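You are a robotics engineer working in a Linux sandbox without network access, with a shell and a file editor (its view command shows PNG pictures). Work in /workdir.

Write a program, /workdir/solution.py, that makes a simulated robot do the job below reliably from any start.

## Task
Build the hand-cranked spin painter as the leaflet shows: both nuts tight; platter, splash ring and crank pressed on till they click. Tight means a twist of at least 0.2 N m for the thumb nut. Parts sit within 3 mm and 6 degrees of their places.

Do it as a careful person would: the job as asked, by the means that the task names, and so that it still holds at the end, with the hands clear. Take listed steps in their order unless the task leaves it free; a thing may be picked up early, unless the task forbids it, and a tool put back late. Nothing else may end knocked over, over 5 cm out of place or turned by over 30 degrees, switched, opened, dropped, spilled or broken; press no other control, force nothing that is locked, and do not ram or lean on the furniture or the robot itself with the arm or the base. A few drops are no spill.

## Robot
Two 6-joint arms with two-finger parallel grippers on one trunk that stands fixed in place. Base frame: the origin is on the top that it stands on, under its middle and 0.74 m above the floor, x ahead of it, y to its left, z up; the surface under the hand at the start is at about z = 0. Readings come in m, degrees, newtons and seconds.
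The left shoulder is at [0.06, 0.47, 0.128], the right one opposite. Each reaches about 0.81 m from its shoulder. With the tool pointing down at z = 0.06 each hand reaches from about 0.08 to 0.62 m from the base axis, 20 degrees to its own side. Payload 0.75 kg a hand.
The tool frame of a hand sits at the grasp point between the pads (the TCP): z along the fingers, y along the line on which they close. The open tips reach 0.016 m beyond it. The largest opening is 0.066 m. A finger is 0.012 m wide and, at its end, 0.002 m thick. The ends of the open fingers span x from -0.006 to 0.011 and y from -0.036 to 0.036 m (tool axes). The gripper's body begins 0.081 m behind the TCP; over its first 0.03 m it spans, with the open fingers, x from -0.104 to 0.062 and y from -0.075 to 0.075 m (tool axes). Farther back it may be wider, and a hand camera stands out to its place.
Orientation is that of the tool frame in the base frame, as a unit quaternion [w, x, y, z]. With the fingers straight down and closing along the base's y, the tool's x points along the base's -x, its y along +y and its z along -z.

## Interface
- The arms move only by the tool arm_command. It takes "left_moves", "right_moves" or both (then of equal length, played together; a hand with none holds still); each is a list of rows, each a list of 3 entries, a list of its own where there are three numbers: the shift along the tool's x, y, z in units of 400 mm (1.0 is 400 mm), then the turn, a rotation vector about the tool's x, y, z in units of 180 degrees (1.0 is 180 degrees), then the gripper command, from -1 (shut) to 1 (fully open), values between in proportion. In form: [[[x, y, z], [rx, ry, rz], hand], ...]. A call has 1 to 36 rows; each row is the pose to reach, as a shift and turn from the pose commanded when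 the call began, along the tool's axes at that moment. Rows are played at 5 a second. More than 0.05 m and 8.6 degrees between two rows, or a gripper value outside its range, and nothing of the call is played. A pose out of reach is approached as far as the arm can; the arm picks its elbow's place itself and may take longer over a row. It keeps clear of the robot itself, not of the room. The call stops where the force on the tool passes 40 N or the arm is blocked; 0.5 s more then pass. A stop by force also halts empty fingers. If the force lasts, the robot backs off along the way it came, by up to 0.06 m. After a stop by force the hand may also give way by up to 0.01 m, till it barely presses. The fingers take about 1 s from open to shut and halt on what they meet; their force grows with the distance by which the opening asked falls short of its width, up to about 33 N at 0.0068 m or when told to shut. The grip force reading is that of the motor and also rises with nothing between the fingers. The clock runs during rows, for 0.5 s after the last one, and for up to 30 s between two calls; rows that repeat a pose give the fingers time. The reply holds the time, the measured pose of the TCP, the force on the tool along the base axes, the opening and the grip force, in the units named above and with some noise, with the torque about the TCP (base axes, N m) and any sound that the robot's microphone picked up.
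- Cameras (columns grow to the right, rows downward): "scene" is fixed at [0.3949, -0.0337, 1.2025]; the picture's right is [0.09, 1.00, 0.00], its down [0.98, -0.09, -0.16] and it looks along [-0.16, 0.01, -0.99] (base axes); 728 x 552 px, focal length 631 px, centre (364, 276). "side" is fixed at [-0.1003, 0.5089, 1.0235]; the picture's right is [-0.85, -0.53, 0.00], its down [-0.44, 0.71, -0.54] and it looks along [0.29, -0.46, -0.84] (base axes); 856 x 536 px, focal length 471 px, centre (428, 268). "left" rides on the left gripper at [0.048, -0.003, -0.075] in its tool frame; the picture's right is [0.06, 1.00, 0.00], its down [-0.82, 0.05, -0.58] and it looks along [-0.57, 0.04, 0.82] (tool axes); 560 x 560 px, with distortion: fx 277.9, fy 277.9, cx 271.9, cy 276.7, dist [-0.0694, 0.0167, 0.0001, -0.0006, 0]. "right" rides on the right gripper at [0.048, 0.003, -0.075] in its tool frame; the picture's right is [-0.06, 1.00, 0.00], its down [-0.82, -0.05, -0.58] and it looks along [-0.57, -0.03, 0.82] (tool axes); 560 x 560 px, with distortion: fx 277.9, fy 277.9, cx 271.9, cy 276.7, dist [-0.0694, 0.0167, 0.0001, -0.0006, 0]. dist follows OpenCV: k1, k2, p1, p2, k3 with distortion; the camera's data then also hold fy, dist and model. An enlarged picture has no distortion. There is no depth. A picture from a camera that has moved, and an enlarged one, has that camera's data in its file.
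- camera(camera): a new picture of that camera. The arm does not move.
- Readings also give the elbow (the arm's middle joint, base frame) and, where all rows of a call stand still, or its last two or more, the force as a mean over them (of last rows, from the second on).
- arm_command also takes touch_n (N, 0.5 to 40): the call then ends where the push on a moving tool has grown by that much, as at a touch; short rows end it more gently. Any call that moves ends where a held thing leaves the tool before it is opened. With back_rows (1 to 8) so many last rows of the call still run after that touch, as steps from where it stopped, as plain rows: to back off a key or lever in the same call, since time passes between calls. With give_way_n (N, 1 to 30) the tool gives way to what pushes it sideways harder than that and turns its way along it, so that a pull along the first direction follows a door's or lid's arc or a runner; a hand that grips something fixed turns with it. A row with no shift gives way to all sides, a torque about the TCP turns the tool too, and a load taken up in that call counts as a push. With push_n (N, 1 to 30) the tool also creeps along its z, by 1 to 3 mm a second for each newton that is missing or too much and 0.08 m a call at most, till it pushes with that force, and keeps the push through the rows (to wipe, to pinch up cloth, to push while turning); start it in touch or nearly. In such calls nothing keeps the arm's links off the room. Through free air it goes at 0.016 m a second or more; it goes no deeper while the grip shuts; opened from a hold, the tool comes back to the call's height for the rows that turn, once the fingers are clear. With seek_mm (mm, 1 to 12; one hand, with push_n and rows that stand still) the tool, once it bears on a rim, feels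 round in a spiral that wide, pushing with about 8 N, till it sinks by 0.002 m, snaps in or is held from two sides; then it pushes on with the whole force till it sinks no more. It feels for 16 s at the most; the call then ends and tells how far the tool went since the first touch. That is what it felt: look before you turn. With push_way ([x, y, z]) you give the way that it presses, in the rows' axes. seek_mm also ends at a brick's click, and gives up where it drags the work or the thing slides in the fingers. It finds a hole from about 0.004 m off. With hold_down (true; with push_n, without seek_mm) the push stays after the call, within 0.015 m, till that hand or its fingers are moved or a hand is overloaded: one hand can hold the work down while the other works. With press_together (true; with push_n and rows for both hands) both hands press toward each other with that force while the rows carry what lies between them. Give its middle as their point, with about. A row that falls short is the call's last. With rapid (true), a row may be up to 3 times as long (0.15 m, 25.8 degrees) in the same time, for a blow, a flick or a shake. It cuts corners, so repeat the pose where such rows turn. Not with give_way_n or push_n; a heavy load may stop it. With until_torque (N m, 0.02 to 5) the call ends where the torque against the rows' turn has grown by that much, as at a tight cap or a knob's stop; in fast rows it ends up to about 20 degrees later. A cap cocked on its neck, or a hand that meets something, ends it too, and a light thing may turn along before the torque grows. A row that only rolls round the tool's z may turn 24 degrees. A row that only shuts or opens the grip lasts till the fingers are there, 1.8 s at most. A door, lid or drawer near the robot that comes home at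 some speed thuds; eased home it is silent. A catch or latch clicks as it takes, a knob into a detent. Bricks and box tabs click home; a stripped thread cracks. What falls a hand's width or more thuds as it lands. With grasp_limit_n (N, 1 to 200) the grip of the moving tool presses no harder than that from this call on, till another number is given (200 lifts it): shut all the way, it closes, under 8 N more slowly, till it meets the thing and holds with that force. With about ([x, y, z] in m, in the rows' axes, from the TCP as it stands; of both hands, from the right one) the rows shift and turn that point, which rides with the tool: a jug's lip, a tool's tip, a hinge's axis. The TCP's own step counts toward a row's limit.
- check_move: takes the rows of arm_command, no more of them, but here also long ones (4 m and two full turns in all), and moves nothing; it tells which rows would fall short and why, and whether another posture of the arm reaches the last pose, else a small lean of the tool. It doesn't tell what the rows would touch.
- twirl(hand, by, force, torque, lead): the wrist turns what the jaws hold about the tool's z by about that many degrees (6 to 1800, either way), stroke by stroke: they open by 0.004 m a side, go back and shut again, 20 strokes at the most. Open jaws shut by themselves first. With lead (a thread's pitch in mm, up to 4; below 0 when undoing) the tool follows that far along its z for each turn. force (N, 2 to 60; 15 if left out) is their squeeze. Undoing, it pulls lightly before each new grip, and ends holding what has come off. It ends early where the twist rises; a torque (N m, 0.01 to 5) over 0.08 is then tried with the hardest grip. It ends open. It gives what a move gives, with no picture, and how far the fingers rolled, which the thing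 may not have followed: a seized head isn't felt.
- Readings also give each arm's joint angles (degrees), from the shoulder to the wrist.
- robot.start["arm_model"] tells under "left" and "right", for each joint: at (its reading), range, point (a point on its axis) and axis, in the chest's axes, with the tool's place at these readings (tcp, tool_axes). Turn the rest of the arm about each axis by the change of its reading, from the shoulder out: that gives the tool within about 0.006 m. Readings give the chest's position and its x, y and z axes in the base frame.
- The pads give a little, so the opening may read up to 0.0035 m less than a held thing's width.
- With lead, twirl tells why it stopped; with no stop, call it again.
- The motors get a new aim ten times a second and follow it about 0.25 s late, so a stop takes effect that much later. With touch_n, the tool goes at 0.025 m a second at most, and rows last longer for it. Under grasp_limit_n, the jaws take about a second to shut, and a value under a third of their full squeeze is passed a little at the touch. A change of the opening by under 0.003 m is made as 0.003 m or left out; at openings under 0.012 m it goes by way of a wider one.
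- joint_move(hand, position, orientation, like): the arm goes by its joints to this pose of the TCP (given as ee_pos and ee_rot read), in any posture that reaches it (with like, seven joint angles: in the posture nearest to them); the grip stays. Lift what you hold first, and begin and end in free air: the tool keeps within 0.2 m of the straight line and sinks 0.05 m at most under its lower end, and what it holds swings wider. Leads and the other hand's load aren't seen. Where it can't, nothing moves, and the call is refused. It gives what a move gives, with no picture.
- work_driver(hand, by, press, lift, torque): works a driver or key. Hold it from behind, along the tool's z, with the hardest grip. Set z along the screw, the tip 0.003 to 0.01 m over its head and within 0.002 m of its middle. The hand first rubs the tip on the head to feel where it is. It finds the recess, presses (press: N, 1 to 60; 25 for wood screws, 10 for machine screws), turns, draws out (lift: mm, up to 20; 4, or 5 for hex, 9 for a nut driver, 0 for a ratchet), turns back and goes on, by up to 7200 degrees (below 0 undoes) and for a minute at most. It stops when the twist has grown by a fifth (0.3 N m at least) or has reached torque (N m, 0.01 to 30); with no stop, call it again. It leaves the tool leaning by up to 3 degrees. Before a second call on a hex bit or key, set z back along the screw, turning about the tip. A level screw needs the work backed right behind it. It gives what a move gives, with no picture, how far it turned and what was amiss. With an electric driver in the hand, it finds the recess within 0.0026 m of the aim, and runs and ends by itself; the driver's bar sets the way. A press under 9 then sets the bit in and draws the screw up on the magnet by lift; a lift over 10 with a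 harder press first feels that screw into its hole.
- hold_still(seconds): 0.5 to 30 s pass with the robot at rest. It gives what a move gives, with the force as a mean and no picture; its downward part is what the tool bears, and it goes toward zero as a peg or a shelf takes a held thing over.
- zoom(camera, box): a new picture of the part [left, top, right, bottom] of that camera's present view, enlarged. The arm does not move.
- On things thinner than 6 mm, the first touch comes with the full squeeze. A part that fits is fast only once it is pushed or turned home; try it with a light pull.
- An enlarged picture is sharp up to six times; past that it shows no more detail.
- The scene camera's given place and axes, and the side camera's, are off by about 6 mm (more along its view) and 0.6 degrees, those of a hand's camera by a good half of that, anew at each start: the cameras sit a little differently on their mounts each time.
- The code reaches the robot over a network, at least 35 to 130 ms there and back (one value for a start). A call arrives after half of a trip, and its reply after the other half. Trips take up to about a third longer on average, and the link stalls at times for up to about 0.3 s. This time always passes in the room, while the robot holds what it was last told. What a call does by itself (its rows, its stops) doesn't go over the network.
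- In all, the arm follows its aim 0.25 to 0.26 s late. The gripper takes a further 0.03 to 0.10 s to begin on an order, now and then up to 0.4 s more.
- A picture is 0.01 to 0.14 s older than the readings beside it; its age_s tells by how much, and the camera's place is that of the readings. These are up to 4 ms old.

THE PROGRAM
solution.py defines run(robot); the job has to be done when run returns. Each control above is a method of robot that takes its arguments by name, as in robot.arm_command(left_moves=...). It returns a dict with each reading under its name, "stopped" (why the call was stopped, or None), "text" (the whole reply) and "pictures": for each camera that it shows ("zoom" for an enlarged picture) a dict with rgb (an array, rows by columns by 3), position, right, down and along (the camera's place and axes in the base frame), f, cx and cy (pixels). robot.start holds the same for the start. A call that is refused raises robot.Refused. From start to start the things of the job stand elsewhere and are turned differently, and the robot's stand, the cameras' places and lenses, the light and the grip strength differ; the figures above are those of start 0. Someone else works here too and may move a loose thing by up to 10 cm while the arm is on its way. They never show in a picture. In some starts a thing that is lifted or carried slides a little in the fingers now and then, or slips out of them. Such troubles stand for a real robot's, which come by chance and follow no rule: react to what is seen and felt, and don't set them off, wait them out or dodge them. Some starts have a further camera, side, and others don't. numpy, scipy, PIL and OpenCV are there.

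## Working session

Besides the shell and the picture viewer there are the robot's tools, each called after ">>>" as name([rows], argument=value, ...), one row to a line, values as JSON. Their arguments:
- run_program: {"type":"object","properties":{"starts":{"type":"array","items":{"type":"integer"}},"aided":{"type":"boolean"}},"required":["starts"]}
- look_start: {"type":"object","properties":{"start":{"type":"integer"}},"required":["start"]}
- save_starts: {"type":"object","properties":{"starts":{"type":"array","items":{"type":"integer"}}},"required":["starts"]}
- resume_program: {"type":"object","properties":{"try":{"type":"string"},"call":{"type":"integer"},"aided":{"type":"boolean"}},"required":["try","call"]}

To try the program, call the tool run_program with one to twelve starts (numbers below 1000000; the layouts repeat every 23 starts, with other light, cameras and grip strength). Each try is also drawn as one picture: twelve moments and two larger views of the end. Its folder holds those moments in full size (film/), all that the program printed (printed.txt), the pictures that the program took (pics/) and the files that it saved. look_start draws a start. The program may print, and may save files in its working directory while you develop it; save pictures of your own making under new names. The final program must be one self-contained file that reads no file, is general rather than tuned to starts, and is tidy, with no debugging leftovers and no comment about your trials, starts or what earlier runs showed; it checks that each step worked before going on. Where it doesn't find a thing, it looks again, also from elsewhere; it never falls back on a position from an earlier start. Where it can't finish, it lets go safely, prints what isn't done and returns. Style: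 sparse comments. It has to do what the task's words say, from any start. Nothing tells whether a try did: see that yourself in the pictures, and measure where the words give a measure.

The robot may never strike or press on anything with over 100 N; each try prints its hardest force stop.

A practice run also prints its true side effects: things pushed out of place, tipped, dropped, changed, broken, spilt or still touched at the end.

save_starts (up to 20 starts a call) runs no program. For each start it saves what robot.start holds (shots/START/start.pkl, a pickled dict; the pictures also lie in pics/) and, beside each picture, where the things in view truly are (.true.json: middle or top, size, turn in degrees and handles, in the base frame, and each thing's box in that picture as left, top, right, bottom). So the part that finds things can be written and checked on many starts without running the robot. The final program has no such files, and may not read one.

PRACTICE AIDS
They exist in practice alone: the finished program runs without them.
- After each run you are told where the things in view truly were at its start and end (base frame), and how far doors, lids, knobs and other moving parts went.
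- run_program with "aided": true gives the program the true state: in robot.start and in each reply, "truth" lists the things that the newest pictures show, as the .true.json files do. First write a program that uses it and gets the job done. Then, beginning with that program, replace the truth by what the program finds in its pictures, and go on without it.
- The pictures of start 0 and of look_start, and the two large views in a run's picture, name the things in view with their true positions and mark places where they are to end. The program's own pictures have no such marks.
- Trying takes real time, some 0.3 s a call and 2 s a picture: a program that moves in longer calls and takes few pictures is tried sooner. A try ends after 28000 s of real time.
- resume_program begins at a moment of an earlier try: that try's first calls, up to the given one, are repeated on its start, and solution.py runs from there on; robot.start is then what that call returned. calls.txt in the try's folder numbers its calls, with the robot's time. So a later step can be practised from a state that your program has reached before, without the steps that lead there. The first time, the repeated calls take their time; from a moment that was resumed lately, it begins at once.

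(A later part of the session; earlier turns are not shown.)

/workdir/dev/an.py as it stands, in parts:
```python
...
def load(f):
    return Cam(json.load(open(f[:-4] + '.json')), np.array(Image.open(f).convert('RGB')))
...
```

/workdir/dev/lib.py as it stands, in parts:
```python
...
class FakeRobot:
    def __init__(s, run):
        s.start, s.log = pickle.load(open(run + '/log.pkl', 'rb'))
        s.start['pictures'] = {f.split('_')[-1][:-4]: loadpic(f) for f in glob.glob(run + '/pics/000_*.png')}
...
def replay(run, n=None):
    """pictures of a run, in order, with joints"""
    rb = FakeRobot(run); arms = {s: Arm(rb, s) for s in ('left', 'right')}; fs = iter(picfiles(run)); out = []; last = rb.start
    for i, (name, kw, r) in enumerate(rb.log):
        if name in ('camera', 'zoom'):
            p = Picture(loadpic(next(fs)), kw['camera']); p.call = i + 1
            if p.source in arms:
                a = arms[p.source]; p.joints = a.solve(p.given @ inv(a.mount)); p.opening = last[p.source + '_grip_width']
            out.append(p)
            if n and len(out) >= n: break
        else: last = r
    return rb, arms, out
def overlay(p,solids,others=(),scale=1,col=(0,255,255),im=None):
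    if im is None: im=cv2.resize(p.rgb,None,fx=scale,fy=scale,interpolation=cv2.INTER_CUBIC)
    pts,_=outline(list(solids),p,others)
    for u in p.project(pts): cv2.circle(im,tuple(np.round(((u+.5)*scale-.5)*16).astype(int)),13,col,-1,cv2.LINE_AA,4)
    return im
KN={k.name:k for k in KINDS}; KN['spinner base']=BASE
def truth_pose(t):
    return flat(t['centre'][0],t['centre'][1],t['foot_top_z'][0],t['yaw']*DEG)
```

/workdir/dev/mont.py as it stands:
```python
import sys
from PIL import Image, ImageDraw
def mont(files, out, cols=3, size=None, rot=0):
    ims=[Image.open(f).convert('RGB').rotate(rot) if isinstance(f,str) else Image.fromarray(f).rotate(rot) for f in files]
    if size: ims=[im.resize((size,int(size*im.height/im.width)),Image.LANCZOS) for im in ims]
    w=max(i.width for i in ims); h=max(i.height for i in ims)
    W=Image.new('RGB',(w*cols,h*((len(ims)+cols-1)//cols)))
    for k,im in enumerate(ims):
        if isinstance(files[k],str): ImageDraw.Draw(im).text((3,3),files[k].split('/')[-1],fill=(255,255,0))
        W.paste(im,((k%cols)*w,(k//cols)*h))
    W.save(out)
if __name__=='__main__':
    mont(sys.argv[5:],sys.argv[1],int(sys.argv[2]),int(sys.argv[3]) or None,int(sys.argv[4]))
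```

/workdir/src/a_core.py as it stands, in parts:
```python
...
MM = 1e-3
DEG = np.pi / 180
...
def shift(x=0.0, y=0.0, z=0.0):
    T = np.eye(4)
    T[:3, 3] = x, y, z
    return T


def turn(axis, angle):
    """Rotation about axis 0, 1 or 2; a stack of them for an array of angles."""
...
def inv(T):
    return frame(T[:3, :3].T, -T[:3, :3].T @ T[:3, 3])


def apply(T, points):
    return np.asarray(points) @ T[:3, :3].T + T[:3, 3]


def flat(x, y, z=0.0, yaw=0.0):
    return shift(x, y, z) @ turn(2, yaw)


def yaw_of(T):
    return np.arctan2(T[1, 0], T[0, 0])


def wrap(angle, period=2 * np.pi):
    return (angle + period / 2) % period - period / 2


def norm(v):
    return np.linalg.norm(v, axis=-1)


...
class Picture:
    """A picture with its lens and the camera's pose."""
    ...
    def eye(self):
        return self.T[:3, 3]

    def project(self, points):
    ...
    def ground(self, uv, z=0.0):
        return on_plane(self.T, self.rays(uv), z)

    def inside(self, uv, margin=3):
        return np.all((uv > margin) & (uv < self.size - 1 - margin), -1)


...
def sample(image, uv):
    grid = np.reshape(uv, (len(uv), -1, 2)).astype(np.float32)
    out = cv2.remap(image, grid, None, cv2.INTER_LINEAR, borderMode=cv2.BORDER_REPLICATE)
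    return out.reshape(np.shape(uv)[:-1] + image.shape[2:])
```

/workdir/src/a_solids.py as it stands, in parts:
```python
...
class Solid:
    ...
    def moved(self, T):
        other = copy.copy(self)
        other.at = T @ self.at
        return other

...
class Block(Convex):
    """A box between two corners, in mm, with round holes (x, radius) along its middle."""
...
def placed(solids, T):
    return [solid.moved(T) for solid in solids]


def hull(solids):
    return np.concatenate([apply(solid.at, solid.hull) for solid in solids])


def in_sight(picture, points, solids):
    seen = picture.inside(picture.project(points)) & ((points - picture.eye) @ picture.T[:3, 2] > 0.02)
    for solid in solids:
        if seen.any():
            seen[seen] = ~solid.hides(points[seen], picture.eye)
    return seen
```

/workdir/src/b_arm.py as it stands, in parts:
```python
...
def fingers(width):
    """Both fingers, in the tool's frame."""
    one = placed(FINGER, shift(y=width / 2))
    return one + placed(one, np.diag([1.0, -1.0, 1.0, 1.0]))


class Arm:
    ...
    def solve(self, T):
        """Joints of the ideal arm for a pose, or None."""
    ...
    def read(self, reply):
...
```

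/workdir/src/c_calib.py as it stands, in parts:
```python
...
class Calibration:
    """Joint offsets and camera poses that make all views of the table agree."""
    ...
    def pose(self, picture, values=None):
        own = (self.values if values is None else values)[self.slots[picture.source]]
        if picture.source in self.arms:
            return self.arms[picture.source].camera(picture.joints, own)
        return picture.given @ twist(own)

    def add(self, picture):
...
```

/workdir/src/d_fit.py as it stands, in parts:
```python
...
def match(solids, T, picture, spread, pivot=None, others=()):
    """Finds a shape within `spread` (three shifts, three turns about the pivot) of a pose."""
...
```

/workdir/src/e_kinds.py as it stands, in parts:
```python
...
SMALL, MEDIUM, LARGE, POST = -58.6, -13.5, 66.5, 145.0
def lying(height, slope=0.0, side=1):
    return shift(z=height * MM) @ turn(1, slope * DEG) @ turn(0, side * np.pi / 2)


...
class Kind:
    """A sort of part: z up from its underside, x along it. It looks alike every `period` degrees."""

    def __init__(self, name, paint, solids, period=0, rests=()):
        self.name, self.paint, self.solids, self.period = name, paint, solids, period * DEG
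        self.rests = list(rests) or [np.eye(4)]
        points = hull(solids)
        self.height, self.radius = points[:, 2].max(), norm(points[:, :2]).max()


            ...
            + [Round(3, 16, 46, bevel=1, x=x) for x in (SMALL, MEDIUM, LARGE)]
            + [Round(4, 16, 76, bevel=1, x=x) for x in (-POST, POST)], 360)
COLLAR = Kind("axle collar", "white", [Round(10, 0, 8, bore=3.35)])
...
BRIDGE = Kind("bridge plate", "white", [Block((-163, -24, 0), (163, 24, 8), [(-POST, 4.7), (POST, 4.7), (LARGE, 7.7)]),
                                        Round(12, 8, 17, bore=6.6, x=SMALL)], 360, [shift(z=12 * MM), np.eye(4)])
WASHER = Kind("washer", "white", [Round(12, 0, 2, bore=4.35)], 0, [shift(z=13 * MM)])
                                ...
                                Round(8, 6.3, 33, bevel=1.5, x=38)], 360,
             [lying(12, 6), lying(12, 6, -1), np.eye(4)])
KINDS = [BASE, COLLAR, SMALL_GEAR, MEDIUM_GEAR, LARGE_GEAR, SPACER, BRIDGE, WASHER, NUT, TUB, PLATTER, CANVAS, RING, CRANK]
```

```bash
cd /workdir; cat > src/f_find.py <<'EOF'


# ---------------------------------------------------------------- finding parts

# Brightness, red over green and green over blue, as logarithms against the table: middle and tolerance.
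PAINTS = {
    "table": ((-0.1, 0.0, 0.0), (0.7, 0.1, 0.12)),
    "white": ((0.1, -0.15, -0.26), (0.7, 0.13, 0.15)),
    "cream": ((0.1, -0.13, -0.22), (0.7, 0.13, 0.13)),
    "black": ((-1.15, -0.11, -0.2), (0.8, 0.14, 0.17)),
    "brown": ((-0.65, 0.05, -0.13), (0.55, 0.13, 0.13)),
    "brass": ((-0.2, 0.03, 0.5), (0.9, 0.3, 0.36)),
    "yellow": ((-0.25, 0.0, 0.95), (0.8, 0.22, 0.5)),
    "red": ((-0.55, 0.72, -0.25), (0.8, 0.35, 0.25)),
    "blue": ((-0.75, -0.47, -0.57), (0.9, 0.28, 0.28)),
    "pink": ((-0.2, 0.33, -0.42), (0.8, 0.27, 0.22)),
    "green": ((-0.5, -0.48, 0.15), (0.8, 0.25, 0.28)),
}
WORK_AREA = np.array([[-0.14, -0.76], [0.74, 0.62]])


def table_tone(picture):
    spots = np.mgrid[0:0.5:0.01, -0.5:0.5:0.01, 0:1].reshape(3, -1).T
    tones = sample(picture.tones, picture.project(spots[in_sight(picture, spots, picture.blinds)]))
    return np.median(tones[(tones[:, 0] - tones[:, 2] > 0.15) & (tones[:, 1] > np.log(80))], 0)


def painted(picture, paint, points=None):
    """Where a picture has a paint's colour: at these points, or as a mask."""
    tones = picture.tones if points is None else sample(picture.tones, picture.project(points))
    middle, tolerance = np.float32(PAINTS[paint])
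    mix = np.float32([[1 / 3, 1, 0], [1 / 3, -1, 1], [1 / 3, 0, -1]])
    return ((((tones - picture.table) @ mix - middle) / tolerance) ** 2).sum(-1) < 1


def colour_share(kind, T, picture, others=()):
    points = np.concatenate([apply(T @ solid.at, solid.core) for solid in kind.coloured])
    seen = in_sight(picture, points, [*others, *picture.blinds])
    return painted(picture, kind.paint, points[seen]).mean() if seen.sum() > 3 else 0.0


def blobs(picture, paint):
    mask = cv2.morphologyEx(painted(picture, paint).astype(np.uint8), cv2.MORPH_OPEN, np.ones((2, 2), np.uint8))
    contours, nesting = cv2.findContours(mask, cv2.RETR_CCOMP, cv2.CHAIN_APPROX_SIMPLE)
    return [cv2.convexHull(c).astype(np.float32) for k, c in enumerate(contours)
            if nesting[0, k, 3] < 0 and cv2.contourArea(c) > 30]


def centroid(polygon):
    m = cv2.moments(polygon)
    return np.array([m["m10"], m["m01"]]) / max(m["m00"], 1e-9)


def guesses(kind, blob, picture):
    """Poses in which a part would look about like this patch of colour."""
    area, middle = cv2.contourArea(blob), centroid(blob)
    found = []
    for rest in kind.rests:
        points = apply(rest, kind.coloured_hull)
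        height = points[:, 2].mean()
        spot = picture.ground(middle, height)[0] * (1, 1, 0)
        if np.any(spot[:2] < WORK_AREA[0]) or np.any(spot[:2] > WORK_AREA[1]):
            continue
        span = kind.period if upright(rest) else 2 * np.pi
        trials = []
        for yaw in np.arange(0, span, 7.5 * DEG) if span > np.pi / 4 else [0.0]:
            T = shift(*spot) @ turn(2, yaw) @ shift(*-points.mean(0)[:2])
            shape = cv2.convexHull(picture.project(apply(T, points)).astype(np.float32))
            own, off = cv2.contourArea(shape), middle - centroid(shape)
            if not 0.15 < area / (own + 1) < 4:
                break
            both = cv2.intersectConvexConvex(shape + np.float32(off), blob)[0]
            T[:2, 3] += (spot - picture.ground(middle - off, height)[0])[:2]
            trials.append((both / (own + area - both), T @ rest))
        found += [trial for k, trial in enumerate(trials)
                  if trial[0] >= max(0.45, trials[k - 1][0], trials[(k + 1) % len(trials)][0])]
    found.sort(key=lambda trial: -trial[0])
    return [T for share, T in found[:6] if share > found[0][0] - 0.15]


def upright(T):
    return T[2, 2] > 0.97


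def judge(kind, T, picture, reach, others=()):
    """Fits a resting part near a pose. Returns the pose and a score from 0 to 1."""
    swing = min(kind.period / 2 if upright(T) else 1, 10 * DEG + 6 * DEG * (kind.radius < 0.1))
    T, edges = match(kind.solids, T, picture, [reach, reach, 0, 0, 0, swing], others=others)
    return T, edges * min(1.0, colour_share(kind, T, picture, others) / 0.7)


def sightings(picture, kinds):
    patches = {paint: blobs(picture, paint) for paint in {kind.paint for kind in kinds}}
    for kind in kinds:
        for blob in patches[kind.paint]:
            for guess in guesses(kind, blob, picture):
                whole = in_sight(picture, apply(guess, kind.coloured_hull), picture.blinds).mean()
                sharp = 2 * kind.radius * picture.f / norm(guess[:3, 3] - picture.eye)
                if whole > 0.7 and sharp > 13:
                    T, score = judge(kind, guess, picture, 4 * MM + 0.12 * kind.radius)
                    if score > 0.3:
                        yield kind, T, score * min(1.0, sharp / 30)


def alike(kind, a, b):
    turned = wrap(yaw_of(a) - yaw_of(b), kind.period) if kind.period > np.pi / 4 else 0
    return norm(a[:3, 3] - b[:3, 3]) < 7 * MM and a[:3, 2] @ b[:3, 2] > 0.9 and abs(turned) < 20 * DEG


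def ranked(seen):
    """The sightings, best first, each scored together with those that agree with it."""
    scored = []
    for kind, T, score in seen:
        support = sorted((s for other, U, s in seen if other is kind and alike(kind, T, U)), reverse=True)
        scored.append((kind, T, score + 0.25 * sum(support[1:4])))
    return sorted(scored, key=lambda sighting: -sighting[2])


def find_leaflet(pictures):
    """The foot of the leaflet: the pose that has paper on its sheet and bare table round its foot."""
    sheet = apply(turn(1, 30 * DEG), np.mgrid[0:1, -0.2:0.201:0.05, 0.01:0.2:0.06].reshape(3, -1).T)
    bare = np.r_[np.mgrid[-0.012:0, -0.2:0.201:0.04, 0:1].reshape(3, -1).T,
                 np.mgrid[-0.02:0.03:0.01, -0.222:0.23:0.444, 0:1].reshape(3, -1).T]
    places = np.mgrid[0.38:0.66:0.008, -0.32:0.25:0.008, 0:1].reshape(3, -1).T
    best = (-np.inf, None)
    masks = [[painted(picture, paint).astype(np.float32) for paint in ("table", "white")] for picture in pictures]
    for yaw in np.arange(-12, 13, 3) * DEG:
        score = np.zeros(len(places))
        for picture, (table, white) in zip(pictures, masks):
            for points, mask in ((sheet, white - 2 * table), (bare, table - 2 * white)):
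                uv = picture.project(places[:, None] + apply(turn(2, yaw), points))
                score += (sample(mask, uv) * picture.inside(uv)).mean(1)
        if score.max() > best[0]:
            best = score.max(), flat(*places[score.argmax()], yaw)
    return best[1]
EOF
python - <<'EOF'
s=open('/workdir/src/e_kinds.py').read()
s=s.replace('''    def __init__(self, name, paint, solids, period=0, rests=()):
        self.name, self.paint, self.solids, self.period = name, paint, solids, period * DEG
''','''    def __init__(self, name, paint, solids, period=0, rests=(), coloured=None):
        self.name, self.paint, self.solids, self.period = name, paint, solids, period * DEG
        self.coloured = solids[:coloured]
        points = hull(self.coloured)
        self.coloured_hull = points[ConvexHull(points).vertices]
''')
s=s.replace("for x in (-POST, POST)], 360)","for x in (-POST, POST)], 360, coloured=1)")
s=s.replace("[shift(z=12 * MM), np.eye(4)])","[shift(z=12 * MM), np.eye(4)], 1)")
s=s.replace("[lying(12, 6), lying(12, 6, -1), np.eye(4)])","[lying(12, 6), lying(12, 6, -1), np.eye(4)], 2)")
s=s.replace("KINDS = [","""WASHER_REST = Kind("washer rest", "brown", [Block((-45, -16, 0), (45, 16, 5))]
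                   + [Block((x - 5, -16, 5), (x + 5, 16, 13)) for x in (-26, 26)], 180)
KINDS = [WASHER_REST, """)
open('/workdir/src/e_kinds.py','w').write(s)
s=open('/workdir/dev/lib.py').read()
s=s.replace("p.opening = last[p.source + '_grip_width']","p.fingers = placed(fingers(last[p.source + '_grip_width']), inv(a.mount))")
open('/workdir/dev/lib.py','w').write(s)
EOF
cd dev; cat > f1.py <<'EOF'
from lib import *
import time
ims=[]
for s in range(12):
    st=pickle.load(open(f'../shots/{s}/start.pkl','rb')); ps=[Picture(st['pictures'][c],c) for c in ('scene','side') if c in st['pictures']]
    for p in ps: p.table=table_tone(p)
    t=time.time(); T=find_leaflet(ps[:1]); T2=find_leaflet(ps); print(s,T[:2,3],round(yaw_of(T)/DEG),T2[:2,3],round(yaw_of(T2)/DEG),round(time.time()-t,1))
    ims.append(overlay(ps[0],[Block((0,-210,0),(1,210,303)).moved(T@turn(1,30*DEG))],col=(255,0,0)))
mont(ims,'../v/m1.png',4,400)
EOF
python f1.py; cat > f2.py <<'EOF'
from lib import *
import time
for run in sys.argv[1:]:
    s=int(run.split('start')[1])%23
    rb,arms,pics=replay(run); cal=Calibration(arms,['scene','side'])
    for p in pics: cal.add(p)
    cal.solve()
    tab={src:np.median([table_tone(p) for p in pics if p.source==src and (p.f<900)],0) for src in {p.source for p in pics}}
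    seen=[];t=time.time()
    for p in pics:
        p.table=tab[p.source]; seen+=list(sightings(p,KINDS))
    print(run,len(seen),'time',round(time.time()-t,1))
    truth=[t for t in json.load(open(f'../shots/{s}/pics/000_scene.true.json'))['things'] if t['name'] in KN]
    R=ranked(seen)
    for k in KINDS:
        shown=[];o=[]
        for kind,T,sc in R:
            if kind is k and not any(alike(k,T,U) for U in shown):
                shown.append(T); d=min([norm(T[:3,3]-truth_pose(t)[:3,3]) for t in truth if KN[t['name']] is k]+[9])
                o.append('%.2f'%sc+('(ok%.0f)'%(d/MM) if d<.005 else '(%.0f,%.0f,%.0f;%.0f)'%(*T[:3,3]/MM,yaw_of(T)/DEG)))
        print('  %-12s'%k.name[:12],*o[:5])
EOF
python f2.py ../runs/006_start{1,2}
```

```text
0 [ 0.49 -0.01] 0 [0.48 0.01] -6 0.4
1 [0.56 0.01] 0 [0.55 0.02] 0 0.4
2 [0.52 0.02] 0 [0.52 0.05] -3 0.4
3 [0.53 0.02] 0 [0.53 0.02] 0 0.4
4 [0.54 0.  ] 0 [0.54 0.  ] 0 0.4
5 [ 0.54 -0.08] 0 [ 0.54 -0.08] 0 0.3
6 [0.56 0.03] 0 [0.53 0.03] -3 0.4
7 [ 0.54 -0.11] 3 [ 0.54 -0.11] 3 0.4
8 [0.55 0.02] 0 [ 0.52 -0.02] 9 0.4
9 [ 0.55 -0.07] 0 [ 0.52 -0.06] -3 0.3
10 [0.44 0.05] 0 [ 0.44 -0.03] 0 0.3
11 [ 0.54 -0.07] 0 [ 0.54 -0.1 ] 3 0.4
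../runs/006_start1 191 time 10.9
  washer rest  0.85(495,-17,0;95) 0.50(-89,-62,0;106) 0.42(24,572,0;118) 0.33(471,331,0;77) 0.33(481,331,0;11)
  base         0.98(ok2) 0.50(ok2) 0.33(306,-14,0;89)
  axle collar  1.32(ok1) 1.32(ok1) 0.99(ok2) 0.36(499,-45,0;0) 0.29(108,-46,0;0)
  small gear   1.13(ok1) 0.20(-78,-229,0;-13)
  medium gear  1.07(ok2)
  large gear   1.21(ok2)
  long spacer  1.37(ok1)
  bridge plate 1.48(ok2) 0.98(ok2) 0.97(416,11,0;-89) 0.60(421,21,0;-89) 0.59(428,17,0;-90)
  washer       1.22(ok2) 0.84(164,-237,13;0) 0.80(128,-56,13;0) 0.68(120,-57,13;0) 0.66(ok2)
  thumb nut    1.43(ok2) 1.20(ok2) 0.85(422,70,0;0) 0.43(437,75,0;0) 0.39(440,65,0;0)
  splash tub   1.50(ok2)
  platter      0.91(408,460,0;71)
  small blank  1.41(ok2) 0.50(425,-143,0;52) 0.36(18,21,0;27) 0.35(130,112,0;57) 0.33(427,144,0;36)
  splash ring  1.32(448,294,0;0) 0.31(11,-26,0;0)
  crank        1.05(490,-322,12;165) 0.65(492,-307,12;178) 0.34(494,-303,12;-49) 0.33(471,-294,12;-34) 0.32(471,-307,0;-23)
../runs/006_start2 157 time 9.7
  washer rest  0.85(474,-81,0;77) 0.55(434,344,0;57) 0.33(404,-45,0;90) 0.33(698,-176,0;92) 0.32(539,380,0;29)
  base         0.56(304,12,0;-89) 0.52(298,20,0;91) 0.48(305,11,0;91)
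  axle collar  1.26(ok5) 1.23(210,-304,0;0) 0.87(ok5) 0.32(480,-103,0;0) 0.30(481,-66,0;0)
  small gear   0.92(ok4) 0.18(425,-448,0;0)
  medium gear  1.13(343,-345,0;5) 0.40(351,-358,0;0)
  large gear   1.07(ok5)
  long spacer  1.38(ok5) 1.01(ok4)
  bridge plate 1.26(ok5) 0.76(ok4) 0.42(153,-49,12;87) 0.37(154,-82,12;-92) 0.34(145,-66,12;-93)
  washer       1.17(ok4) 1.12(ok4) 0.89(308,-215,13;0) 0.58(242,-364,13;0) 0.51(216,-292,13;0)
  thumb nut    1.20(ok5) 1.15(ok4) 0.74(141,-139,0;0) 0.44(139,-130,0;0) 0.18(579,-18,0;0)
  splash tub   1.40(81,189,0;0) 1.05(ok4)
  platter      0.45(198,460,0;23) 0.42(413,322,0;1) 0.37(205,463,0;66) 0.30(-30,-69,0;20)
  small blank  1.22(537,368,0;42) 0.32(150,51,0;88) 0.30(148,-198,0;85)
  splash ring  1.25(406,302,0;0)
  crank        0.63(653,-265,12;-32) 0.61(660,-250,12;-11) 0.43(661,-261,12;7) 0.41(699,-283,0;150) 0.32(674,-244,12;-27)
```

View /workdir/v/m1.png

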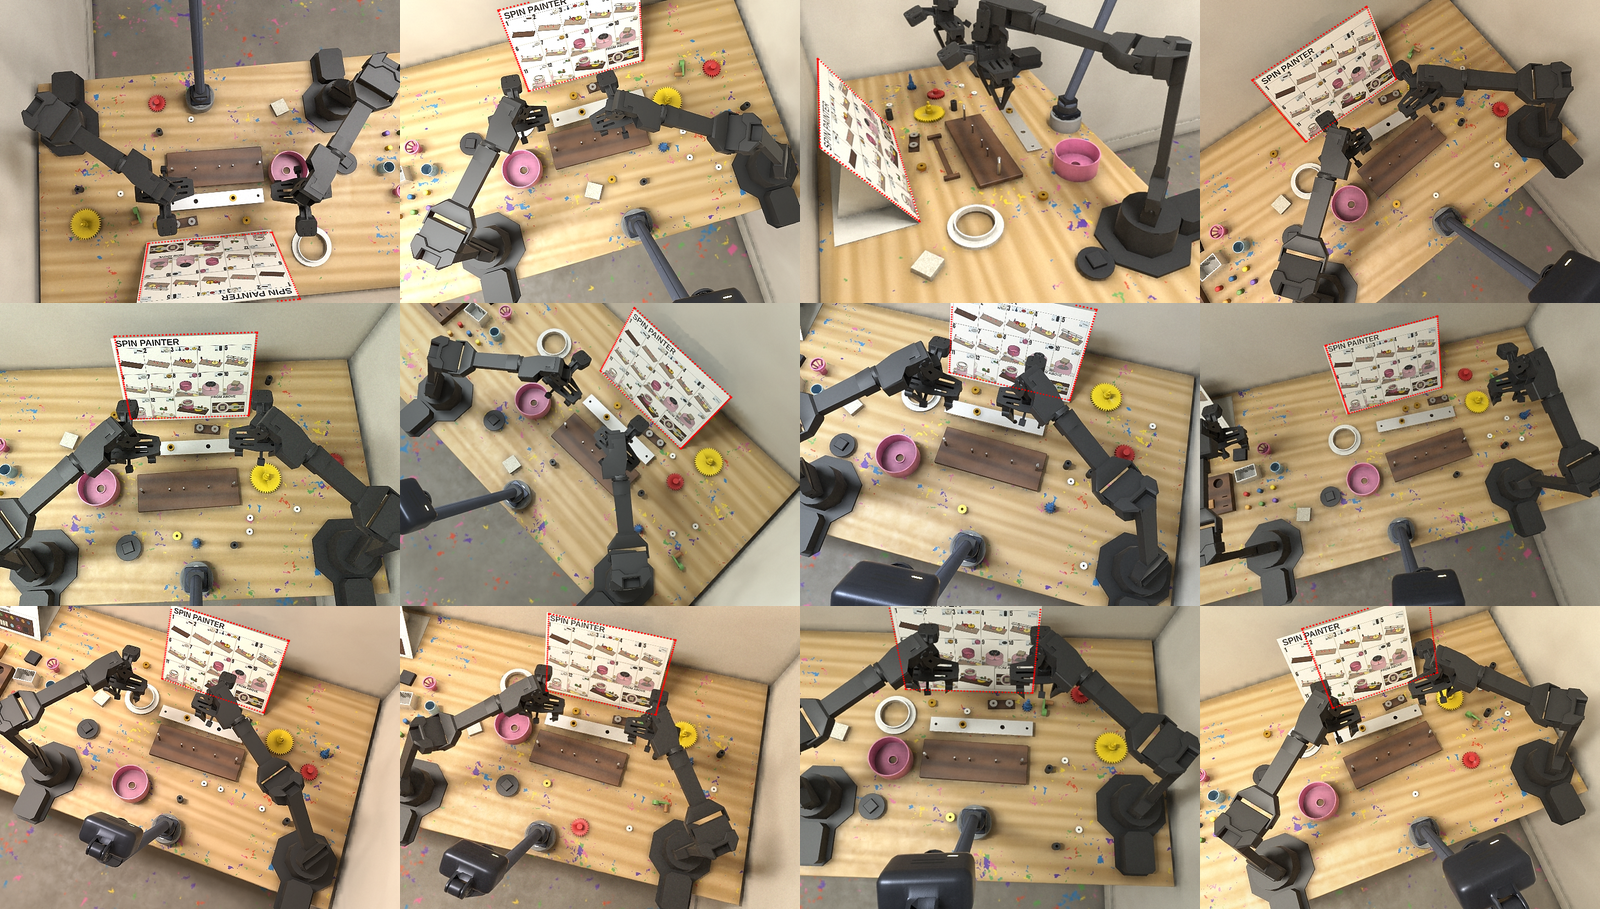

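```bash
cd /workdir; ls; wc -l src/*.py dev/*.py; cat src/a_core.py src/a_solids.py
```

```text
dev
pics
runs
shots
solution.py
src
start0
v
  146 src/a_core.py
  143 src/a_solids.py
  137 src/b_arm.py
   97 src/c_calib.py
   92 src/d_fit.py
   57 src/e_kinds.py
  135 src/f_find.py
   28 dev/an.py
   68 dev/ba.py
   43 dev/base0.py
   22 dev/c1.py
   43 dev/calrun.py
   31 dev/d1.py
   42 dev/d2.py
   19 dev/d3.py
   24 dev/devwrap.py
   50 dev/dims.py
   23 dev/e1.py
   18 dev/e2.py
   18 dev/e3.py
   33 dev/e4.py
   26 dev/e5.py
   35 dev/e6.py
   20 dev/e7.py
    9 dev/f1.py
   21 dev/f2.py
   30 dev/fitk.py
   25 dev/kin0.py
   38 dev/lib.py
   13 dev/mont.py
   20 dev/stiff.py
   14 dev/t1.py
   14 dev/t2.py
   30 dev/t3.py
   64 dev/t4.py
   12 dev/t5.py
   16 dev/t6.py
 1656 total
"""Builds the spin painter in the order of its leaflet.

The arms and cameras are first calibrated on the table's texture. Each part is
then found by fitting its shape to pictures, measured again in the hand, fitted,
and checked before the next one is fetched. Units: metres and radians.
"""
import copy
import functools
import itertools

import cv2
import numpy as np
from scipy.spatial import ConvexHull
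from scipy.spatial.transform import Rotation

MM = 1e-3
DEG = np.pi / 180
UP = np.array([0.0, 0.0, 1.0])


class Failed(Exception):
    """A step did not work."""


# ---------------------------------------------------------------- geometry

def shift(x=0.0, y=0.0, z=0.0):
    T = np.eye(4)
    T[:3, 3] = x, y, z
    return T


def turn(axis, angle):
    """Rotation about axis 0, 1 or 2; a stack of them for an array of angles."""
    T = np.zeros(np.shape(angle) + (4, 4))
    i, j = (axis + 1) % 3, (axis + 2) % 3
    T[..., 3, 3] = T[..., axis, axis] = 1
    T[..., i, i] = T[..., j, j] = np.cos(angle)
    T[..., j, i] = np.sin(angle)
    T[..., i, j] = -np.sin(angle)
    return T


def frame(R, p):
    T = np.eye(4)
    T[:3, :3], T[:3, 3] = R, p
    return T


def twist(v):
    return frame(cv2.Rodrigues(np.array(v[3:6], float))[0], v[:3])


def rotvec(T):
    return Rotation.from_matrix(T[:3, :3]).as_rotvec()


def inv(T):
    return frame(T[:3, :3].T, -T[:3, :3].T @ T[:3, 3])


def apply(T, points):
    return np.asarray(points) @ T[:3, :3].T + T[:3, 3]


def flat(x, y, z=0.0, yaw=0.0):
    return shift(x, y, z) @ turn(2, yaw)


def yaw_of(T):
    return np.arctan2(T[1, 0], T[0, 0])


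def wrap(angle, period=2 * np.pi):
    return (angle + period / 2) % period - period / 2


def norm(v):
    return np.linalg.norm(v, axis=-1)


def unit(v):
    return v / np.maximum(norm(v), 1e-12)[..., None]


def tool_pose(p, yaw, pitch=0.0):
    """Fingers down, camera looking towards yaw, fingers leaning that way by pitch."""
    return flat(*p, yaw) @ turn(1, np.pi - pitch)


class Picture:
    """A picture with its lens and the camera's pose."""

    def __init__(self, data, source):
        self.source, self.rgb = source, data["rgb"]
        self.f, self.centre = data["f"], np.array([data["cx"], data["cy"]]) - 0.5
        self.dist = np.array(data.get("dist", np.zeros(5)), float)
        self.size = np.array(self.rgb.shape[1::-1])
        axes = np.array([data["right"], data["down"], data["along"]]).T
        self.given = frame(Rotation.from_matrix(axes).as_matrix(), data["position"])
        self.T, self.joints, self.fingers = self.given, None, []

    def tones(self):
        return cv2.GaussianBlur(np.log(self.rgb.astype(np.float32) + 20), (0, 0), 0.7)

    @property
    def blinds(self):
        return placed(self.fingers, self.T)

    @property
    def eye(self):
        return self.T[:3, 3]

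    def project(self, points):
        Y = (points - self.eye) @ self.T[:3, :3]
        x, y = np.moveaxis(Y[..., :2] / np.maximum(Y[..., 2:], 1e-3), -1, 0)
        k1, k2, p1, p2 = self.dist[:4]
        r = np.minimum(x * x + y * y, 3)
        g = 1 + k1 * r + k2 * r * r
        return self.centre + self.f * np.stack([x * g + 2 * p1 * x * y + p2 * (r + 2 * x * x),
                                                y * g + 2 * p2 * x * y + p1 * (r + 2 * y * y)], -1)

    def rays(self, uv):
        """Directions, in the camera's frame, of these pixels."""
        n = (np.reshape(uv, (-1, 1, 2)) - self.centre) / self.f
        n = cv2.undistortPointsIter(n, np.eye(3), self.dist, None, None, (3, 20, 1e-9))
        return np.c_[n[:, 0], np.ones(len(n))]

    def ground(self, uv, z=0.0):
        return on_plane(self.T, self.rays(uv), z)

    def inside(self, uv, margin=3):
        return np.all((uv > margin) & (uv < self.size - 1 - margin), -1)


def on_plane(T, rays, z=0.0):
    d = rays @ T[:3, :3].T
    return T[:3, 3] + d * ((z - T[2, 3]) / np.minimum(d[:, 2], -1e-3))[:, None]


def sample(image, uv):
    grid = np.reshape(uv, (len(uv), -1, 2)).astype(np.float32)
    out = cv2.remap(image, grid, None, cv2.INTER_LINEAR, borderMode=cv2.BORDER_REPLICATE)
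    return out.reshape(np.shape(uv)[:-1] + image.shape[2:])



# ---------------------------------------------------------------- solids

def circle(radius, n=None):
    a = np.linspace(0, 2 * np.pi, (n or int(np.clip(3 * radius, 20, 96))) + 1)
    return radius * np.c_[np.cos(a), np.sin(a)]


def loop(outline, z):
    points = np.c_[outline, np.full(len(outline), z)]
    return np.stack([points[:-1], points[1:]], 1)


def line(a, b, n):
    points = np.linspace(a, b, n + 1)
    return np.stack([points[:-1], points[1:]], 1)


def teeth(count, tip):
    """Flanks of a gear's teeth, the first tooth along x."""
    widths = (1.2, 1.4, 1.2, 0.5) if count < 20 else (2.0, 1.75, 1.3, 0.6)
    flank = np.c_[tip - np.array([4.6, 3.2, 1.7, 0.1]), widths]
    tooth = np.concatenate([loop(flank, 0), loop(flank * (1, -1), 0), loop([[tip, -0.4], [tip, 0.4]], 0)])
    return np.concatenate([apply(turn(2, 2 * np.pi * k / count), tooth) for k in range(count)])


class Solid:
    """A piece of a shape: its edges, what it hides and how far points are from it."""

    SKIN = 0.2 * MM
    at = np.eye(4)

    def moved(self, T):
        other = copy.copy(self)
        other.at = T @ self.at
        return other

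    def edges(self, eye):
        return apply(self.at, self.own_edges(apply(inv(self.at), eye)))

    def own_edges(self, eye):
        return self.lines

    def hides(self, points, eye):
        back = inv(self.at)
        start = apply(back, points)
        return self.crosses(start, apply(back, eye) - start)

    def distance(self, points):
        return self.gap(apply(inv(self.at), points))


class Round(Solid):
    """A cylinder about z, in mm; it may be bored, bevelled at the top, or toothed."""

    def __init__(self, radius, low, high, bore=0.0, bevel=0.0, x=0.0, count=0):
        self.at, self.toothed = shift(x * MM), count > 0
        self.radius, self.low, self.high, self.bore, self.bevel = np.array([radius, low, high, bore, bevel]) * MM
        if count:
            lines = [teeth(count, radius) + (0, 0, high)]
        else:
            lines = [loop(circle(radius), z) for z in (low, high - bevel)]
        if bevel:
            lines.append(loop(circle(radius - bevel), high))
        if bore:
            lines += [loop(circle(bore), z) for z in (low, high)]
        self.lines = np.concatenate(lines) * MM
        self.core = np.concatenate([loop(circle(bore + (radius - bore) * k, 12), low + (high - low) * h)[:, 0]
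                                    for k, h in ((0.4, 0.9), (0.65, 0.5))]) * MM
        self.hull = np.concatenate([loop(circle(radius), z)[::2, 0] for z in
                                    np.linspace(low, high, 2 + int((high - low) / 12))]) * MM

    def own_edges(self, eye):
        away = norm(eye[:2])
        if self.toothed or away < 1.5 * self.radius:
            return self.lines
        n = 1 + int((self.high - self.low) / (1.5 * MM))
        sides = [self.radius * np.array([np.cos(a), np.sin(a)])
                 for a in np.arctan2(eye[1], eye[0]) + np.array([-1, 1]) * np.arccos(self.radius / away)]
        return np.concatenate([self.lines] + [line([*p, self.low], [*p, self.high - self.bevel], n) for p in sides])

    def crosses(self, start, way):
        ends = np.array([[self.low + self.SKIN], [self.high - self.bevel - self.SKIN]])
        t = np.sort(np.clip((ends - start[:, 2]) / (way[:, 2] + 1e-12), 0, 1), 0)
        p, d = start[:, :2], way[:, :2]
        nearest = np.clip(-(p * d).sum(1) / ((d * d).sum(1) + 1e-12), t[0], t[1])
        r = norm(p + d * np.stack([nearest, t[0], t[1]])[..., None])
        outer = self.radius - (5.5 * MM if self.toothed else self.SKIN)
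        return (t[1] > t[0]) & (r[0] < outer) & (r[1:].max(0) > self.bore + self.SKIN)

    def gap(self, points):
        r, z = norm(points[..., :2]), points[..., 2]
        across = np.maximum(r - self.radius, self.bore - r) if self.bore else r - self.radius
        along = np.maximum(self.low - z, z - self.high)
        return np.hypot(across.clip(0), along.clip(0)) + np.maximum(across, along).clip(max=0)


class Convex(Solid):
    """The hull of some corners, in mm."""

    def __init__(self, corners):
        self.planes = np.unique(ConvexHull(np.array(corners) * MM).equations.round(7), axis=0)

    def crosses(self, start, way):
        slope = way @ self.planes[:, :3].T + 1e-12
        t = -(start @ self.planes[:, :3].T + self.planes[:, 3] + self.SKIN) / slope
        return np.where(slope < 0, t, 0).max(1).clip(0) < np.where(slope > 0, t, 1).min(1).clip(max=1)

    def gap(self, points):
        beyond = points @ self.planes[:, :3].T + self.planes[:, 3]
        return beyond.max(-1)


class Block(Convex):
    """A box between two corners, in mm, with round holes (x, radius) along its middle."""

    def __init__(self, low, high, holes=()):
        corners = np.array(list(itertools.product(*zip(low, high))), float)
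        super().__init__(corners)
        self.lines = np.concatenate(
            [line(a, b, int(np.clip(norm(a - b) / 2.5, 3, 40))) for a, b in itertools.combinations(corners, 2)
             if np.count_nonzero(a - b) == 1] +
            [loop(circle(r) + (x, 0), high[2]) for x, r in holes]) * MM
        shares = np.array(list(itertools.product(np.linspace(0.1, 0.9, 8), (0.2, 0.5, 0.8), [0.8])))
        self.core = (corners[0] + (corners[-1] - corners[0]) * shares) * MM
        self.hull = self.lines[::2, 0]


def placed(solids, T):
    return [solid.moved(T) for solid in solids]


def hull(solids):
    return np.concatenate([apply(solid.at, solid.hull) for solid in solids])


def in_sight(picture, points, solids):
    seen = picture.inside(picture.project(points)) & ((points - picture.eye) @ picture.T[:3, 2] > 0.02)
    for solid in solids:
        if seen.any():
            seen[seen] = ~solid.hides(points[seen], picture.eye)
    return seen
```

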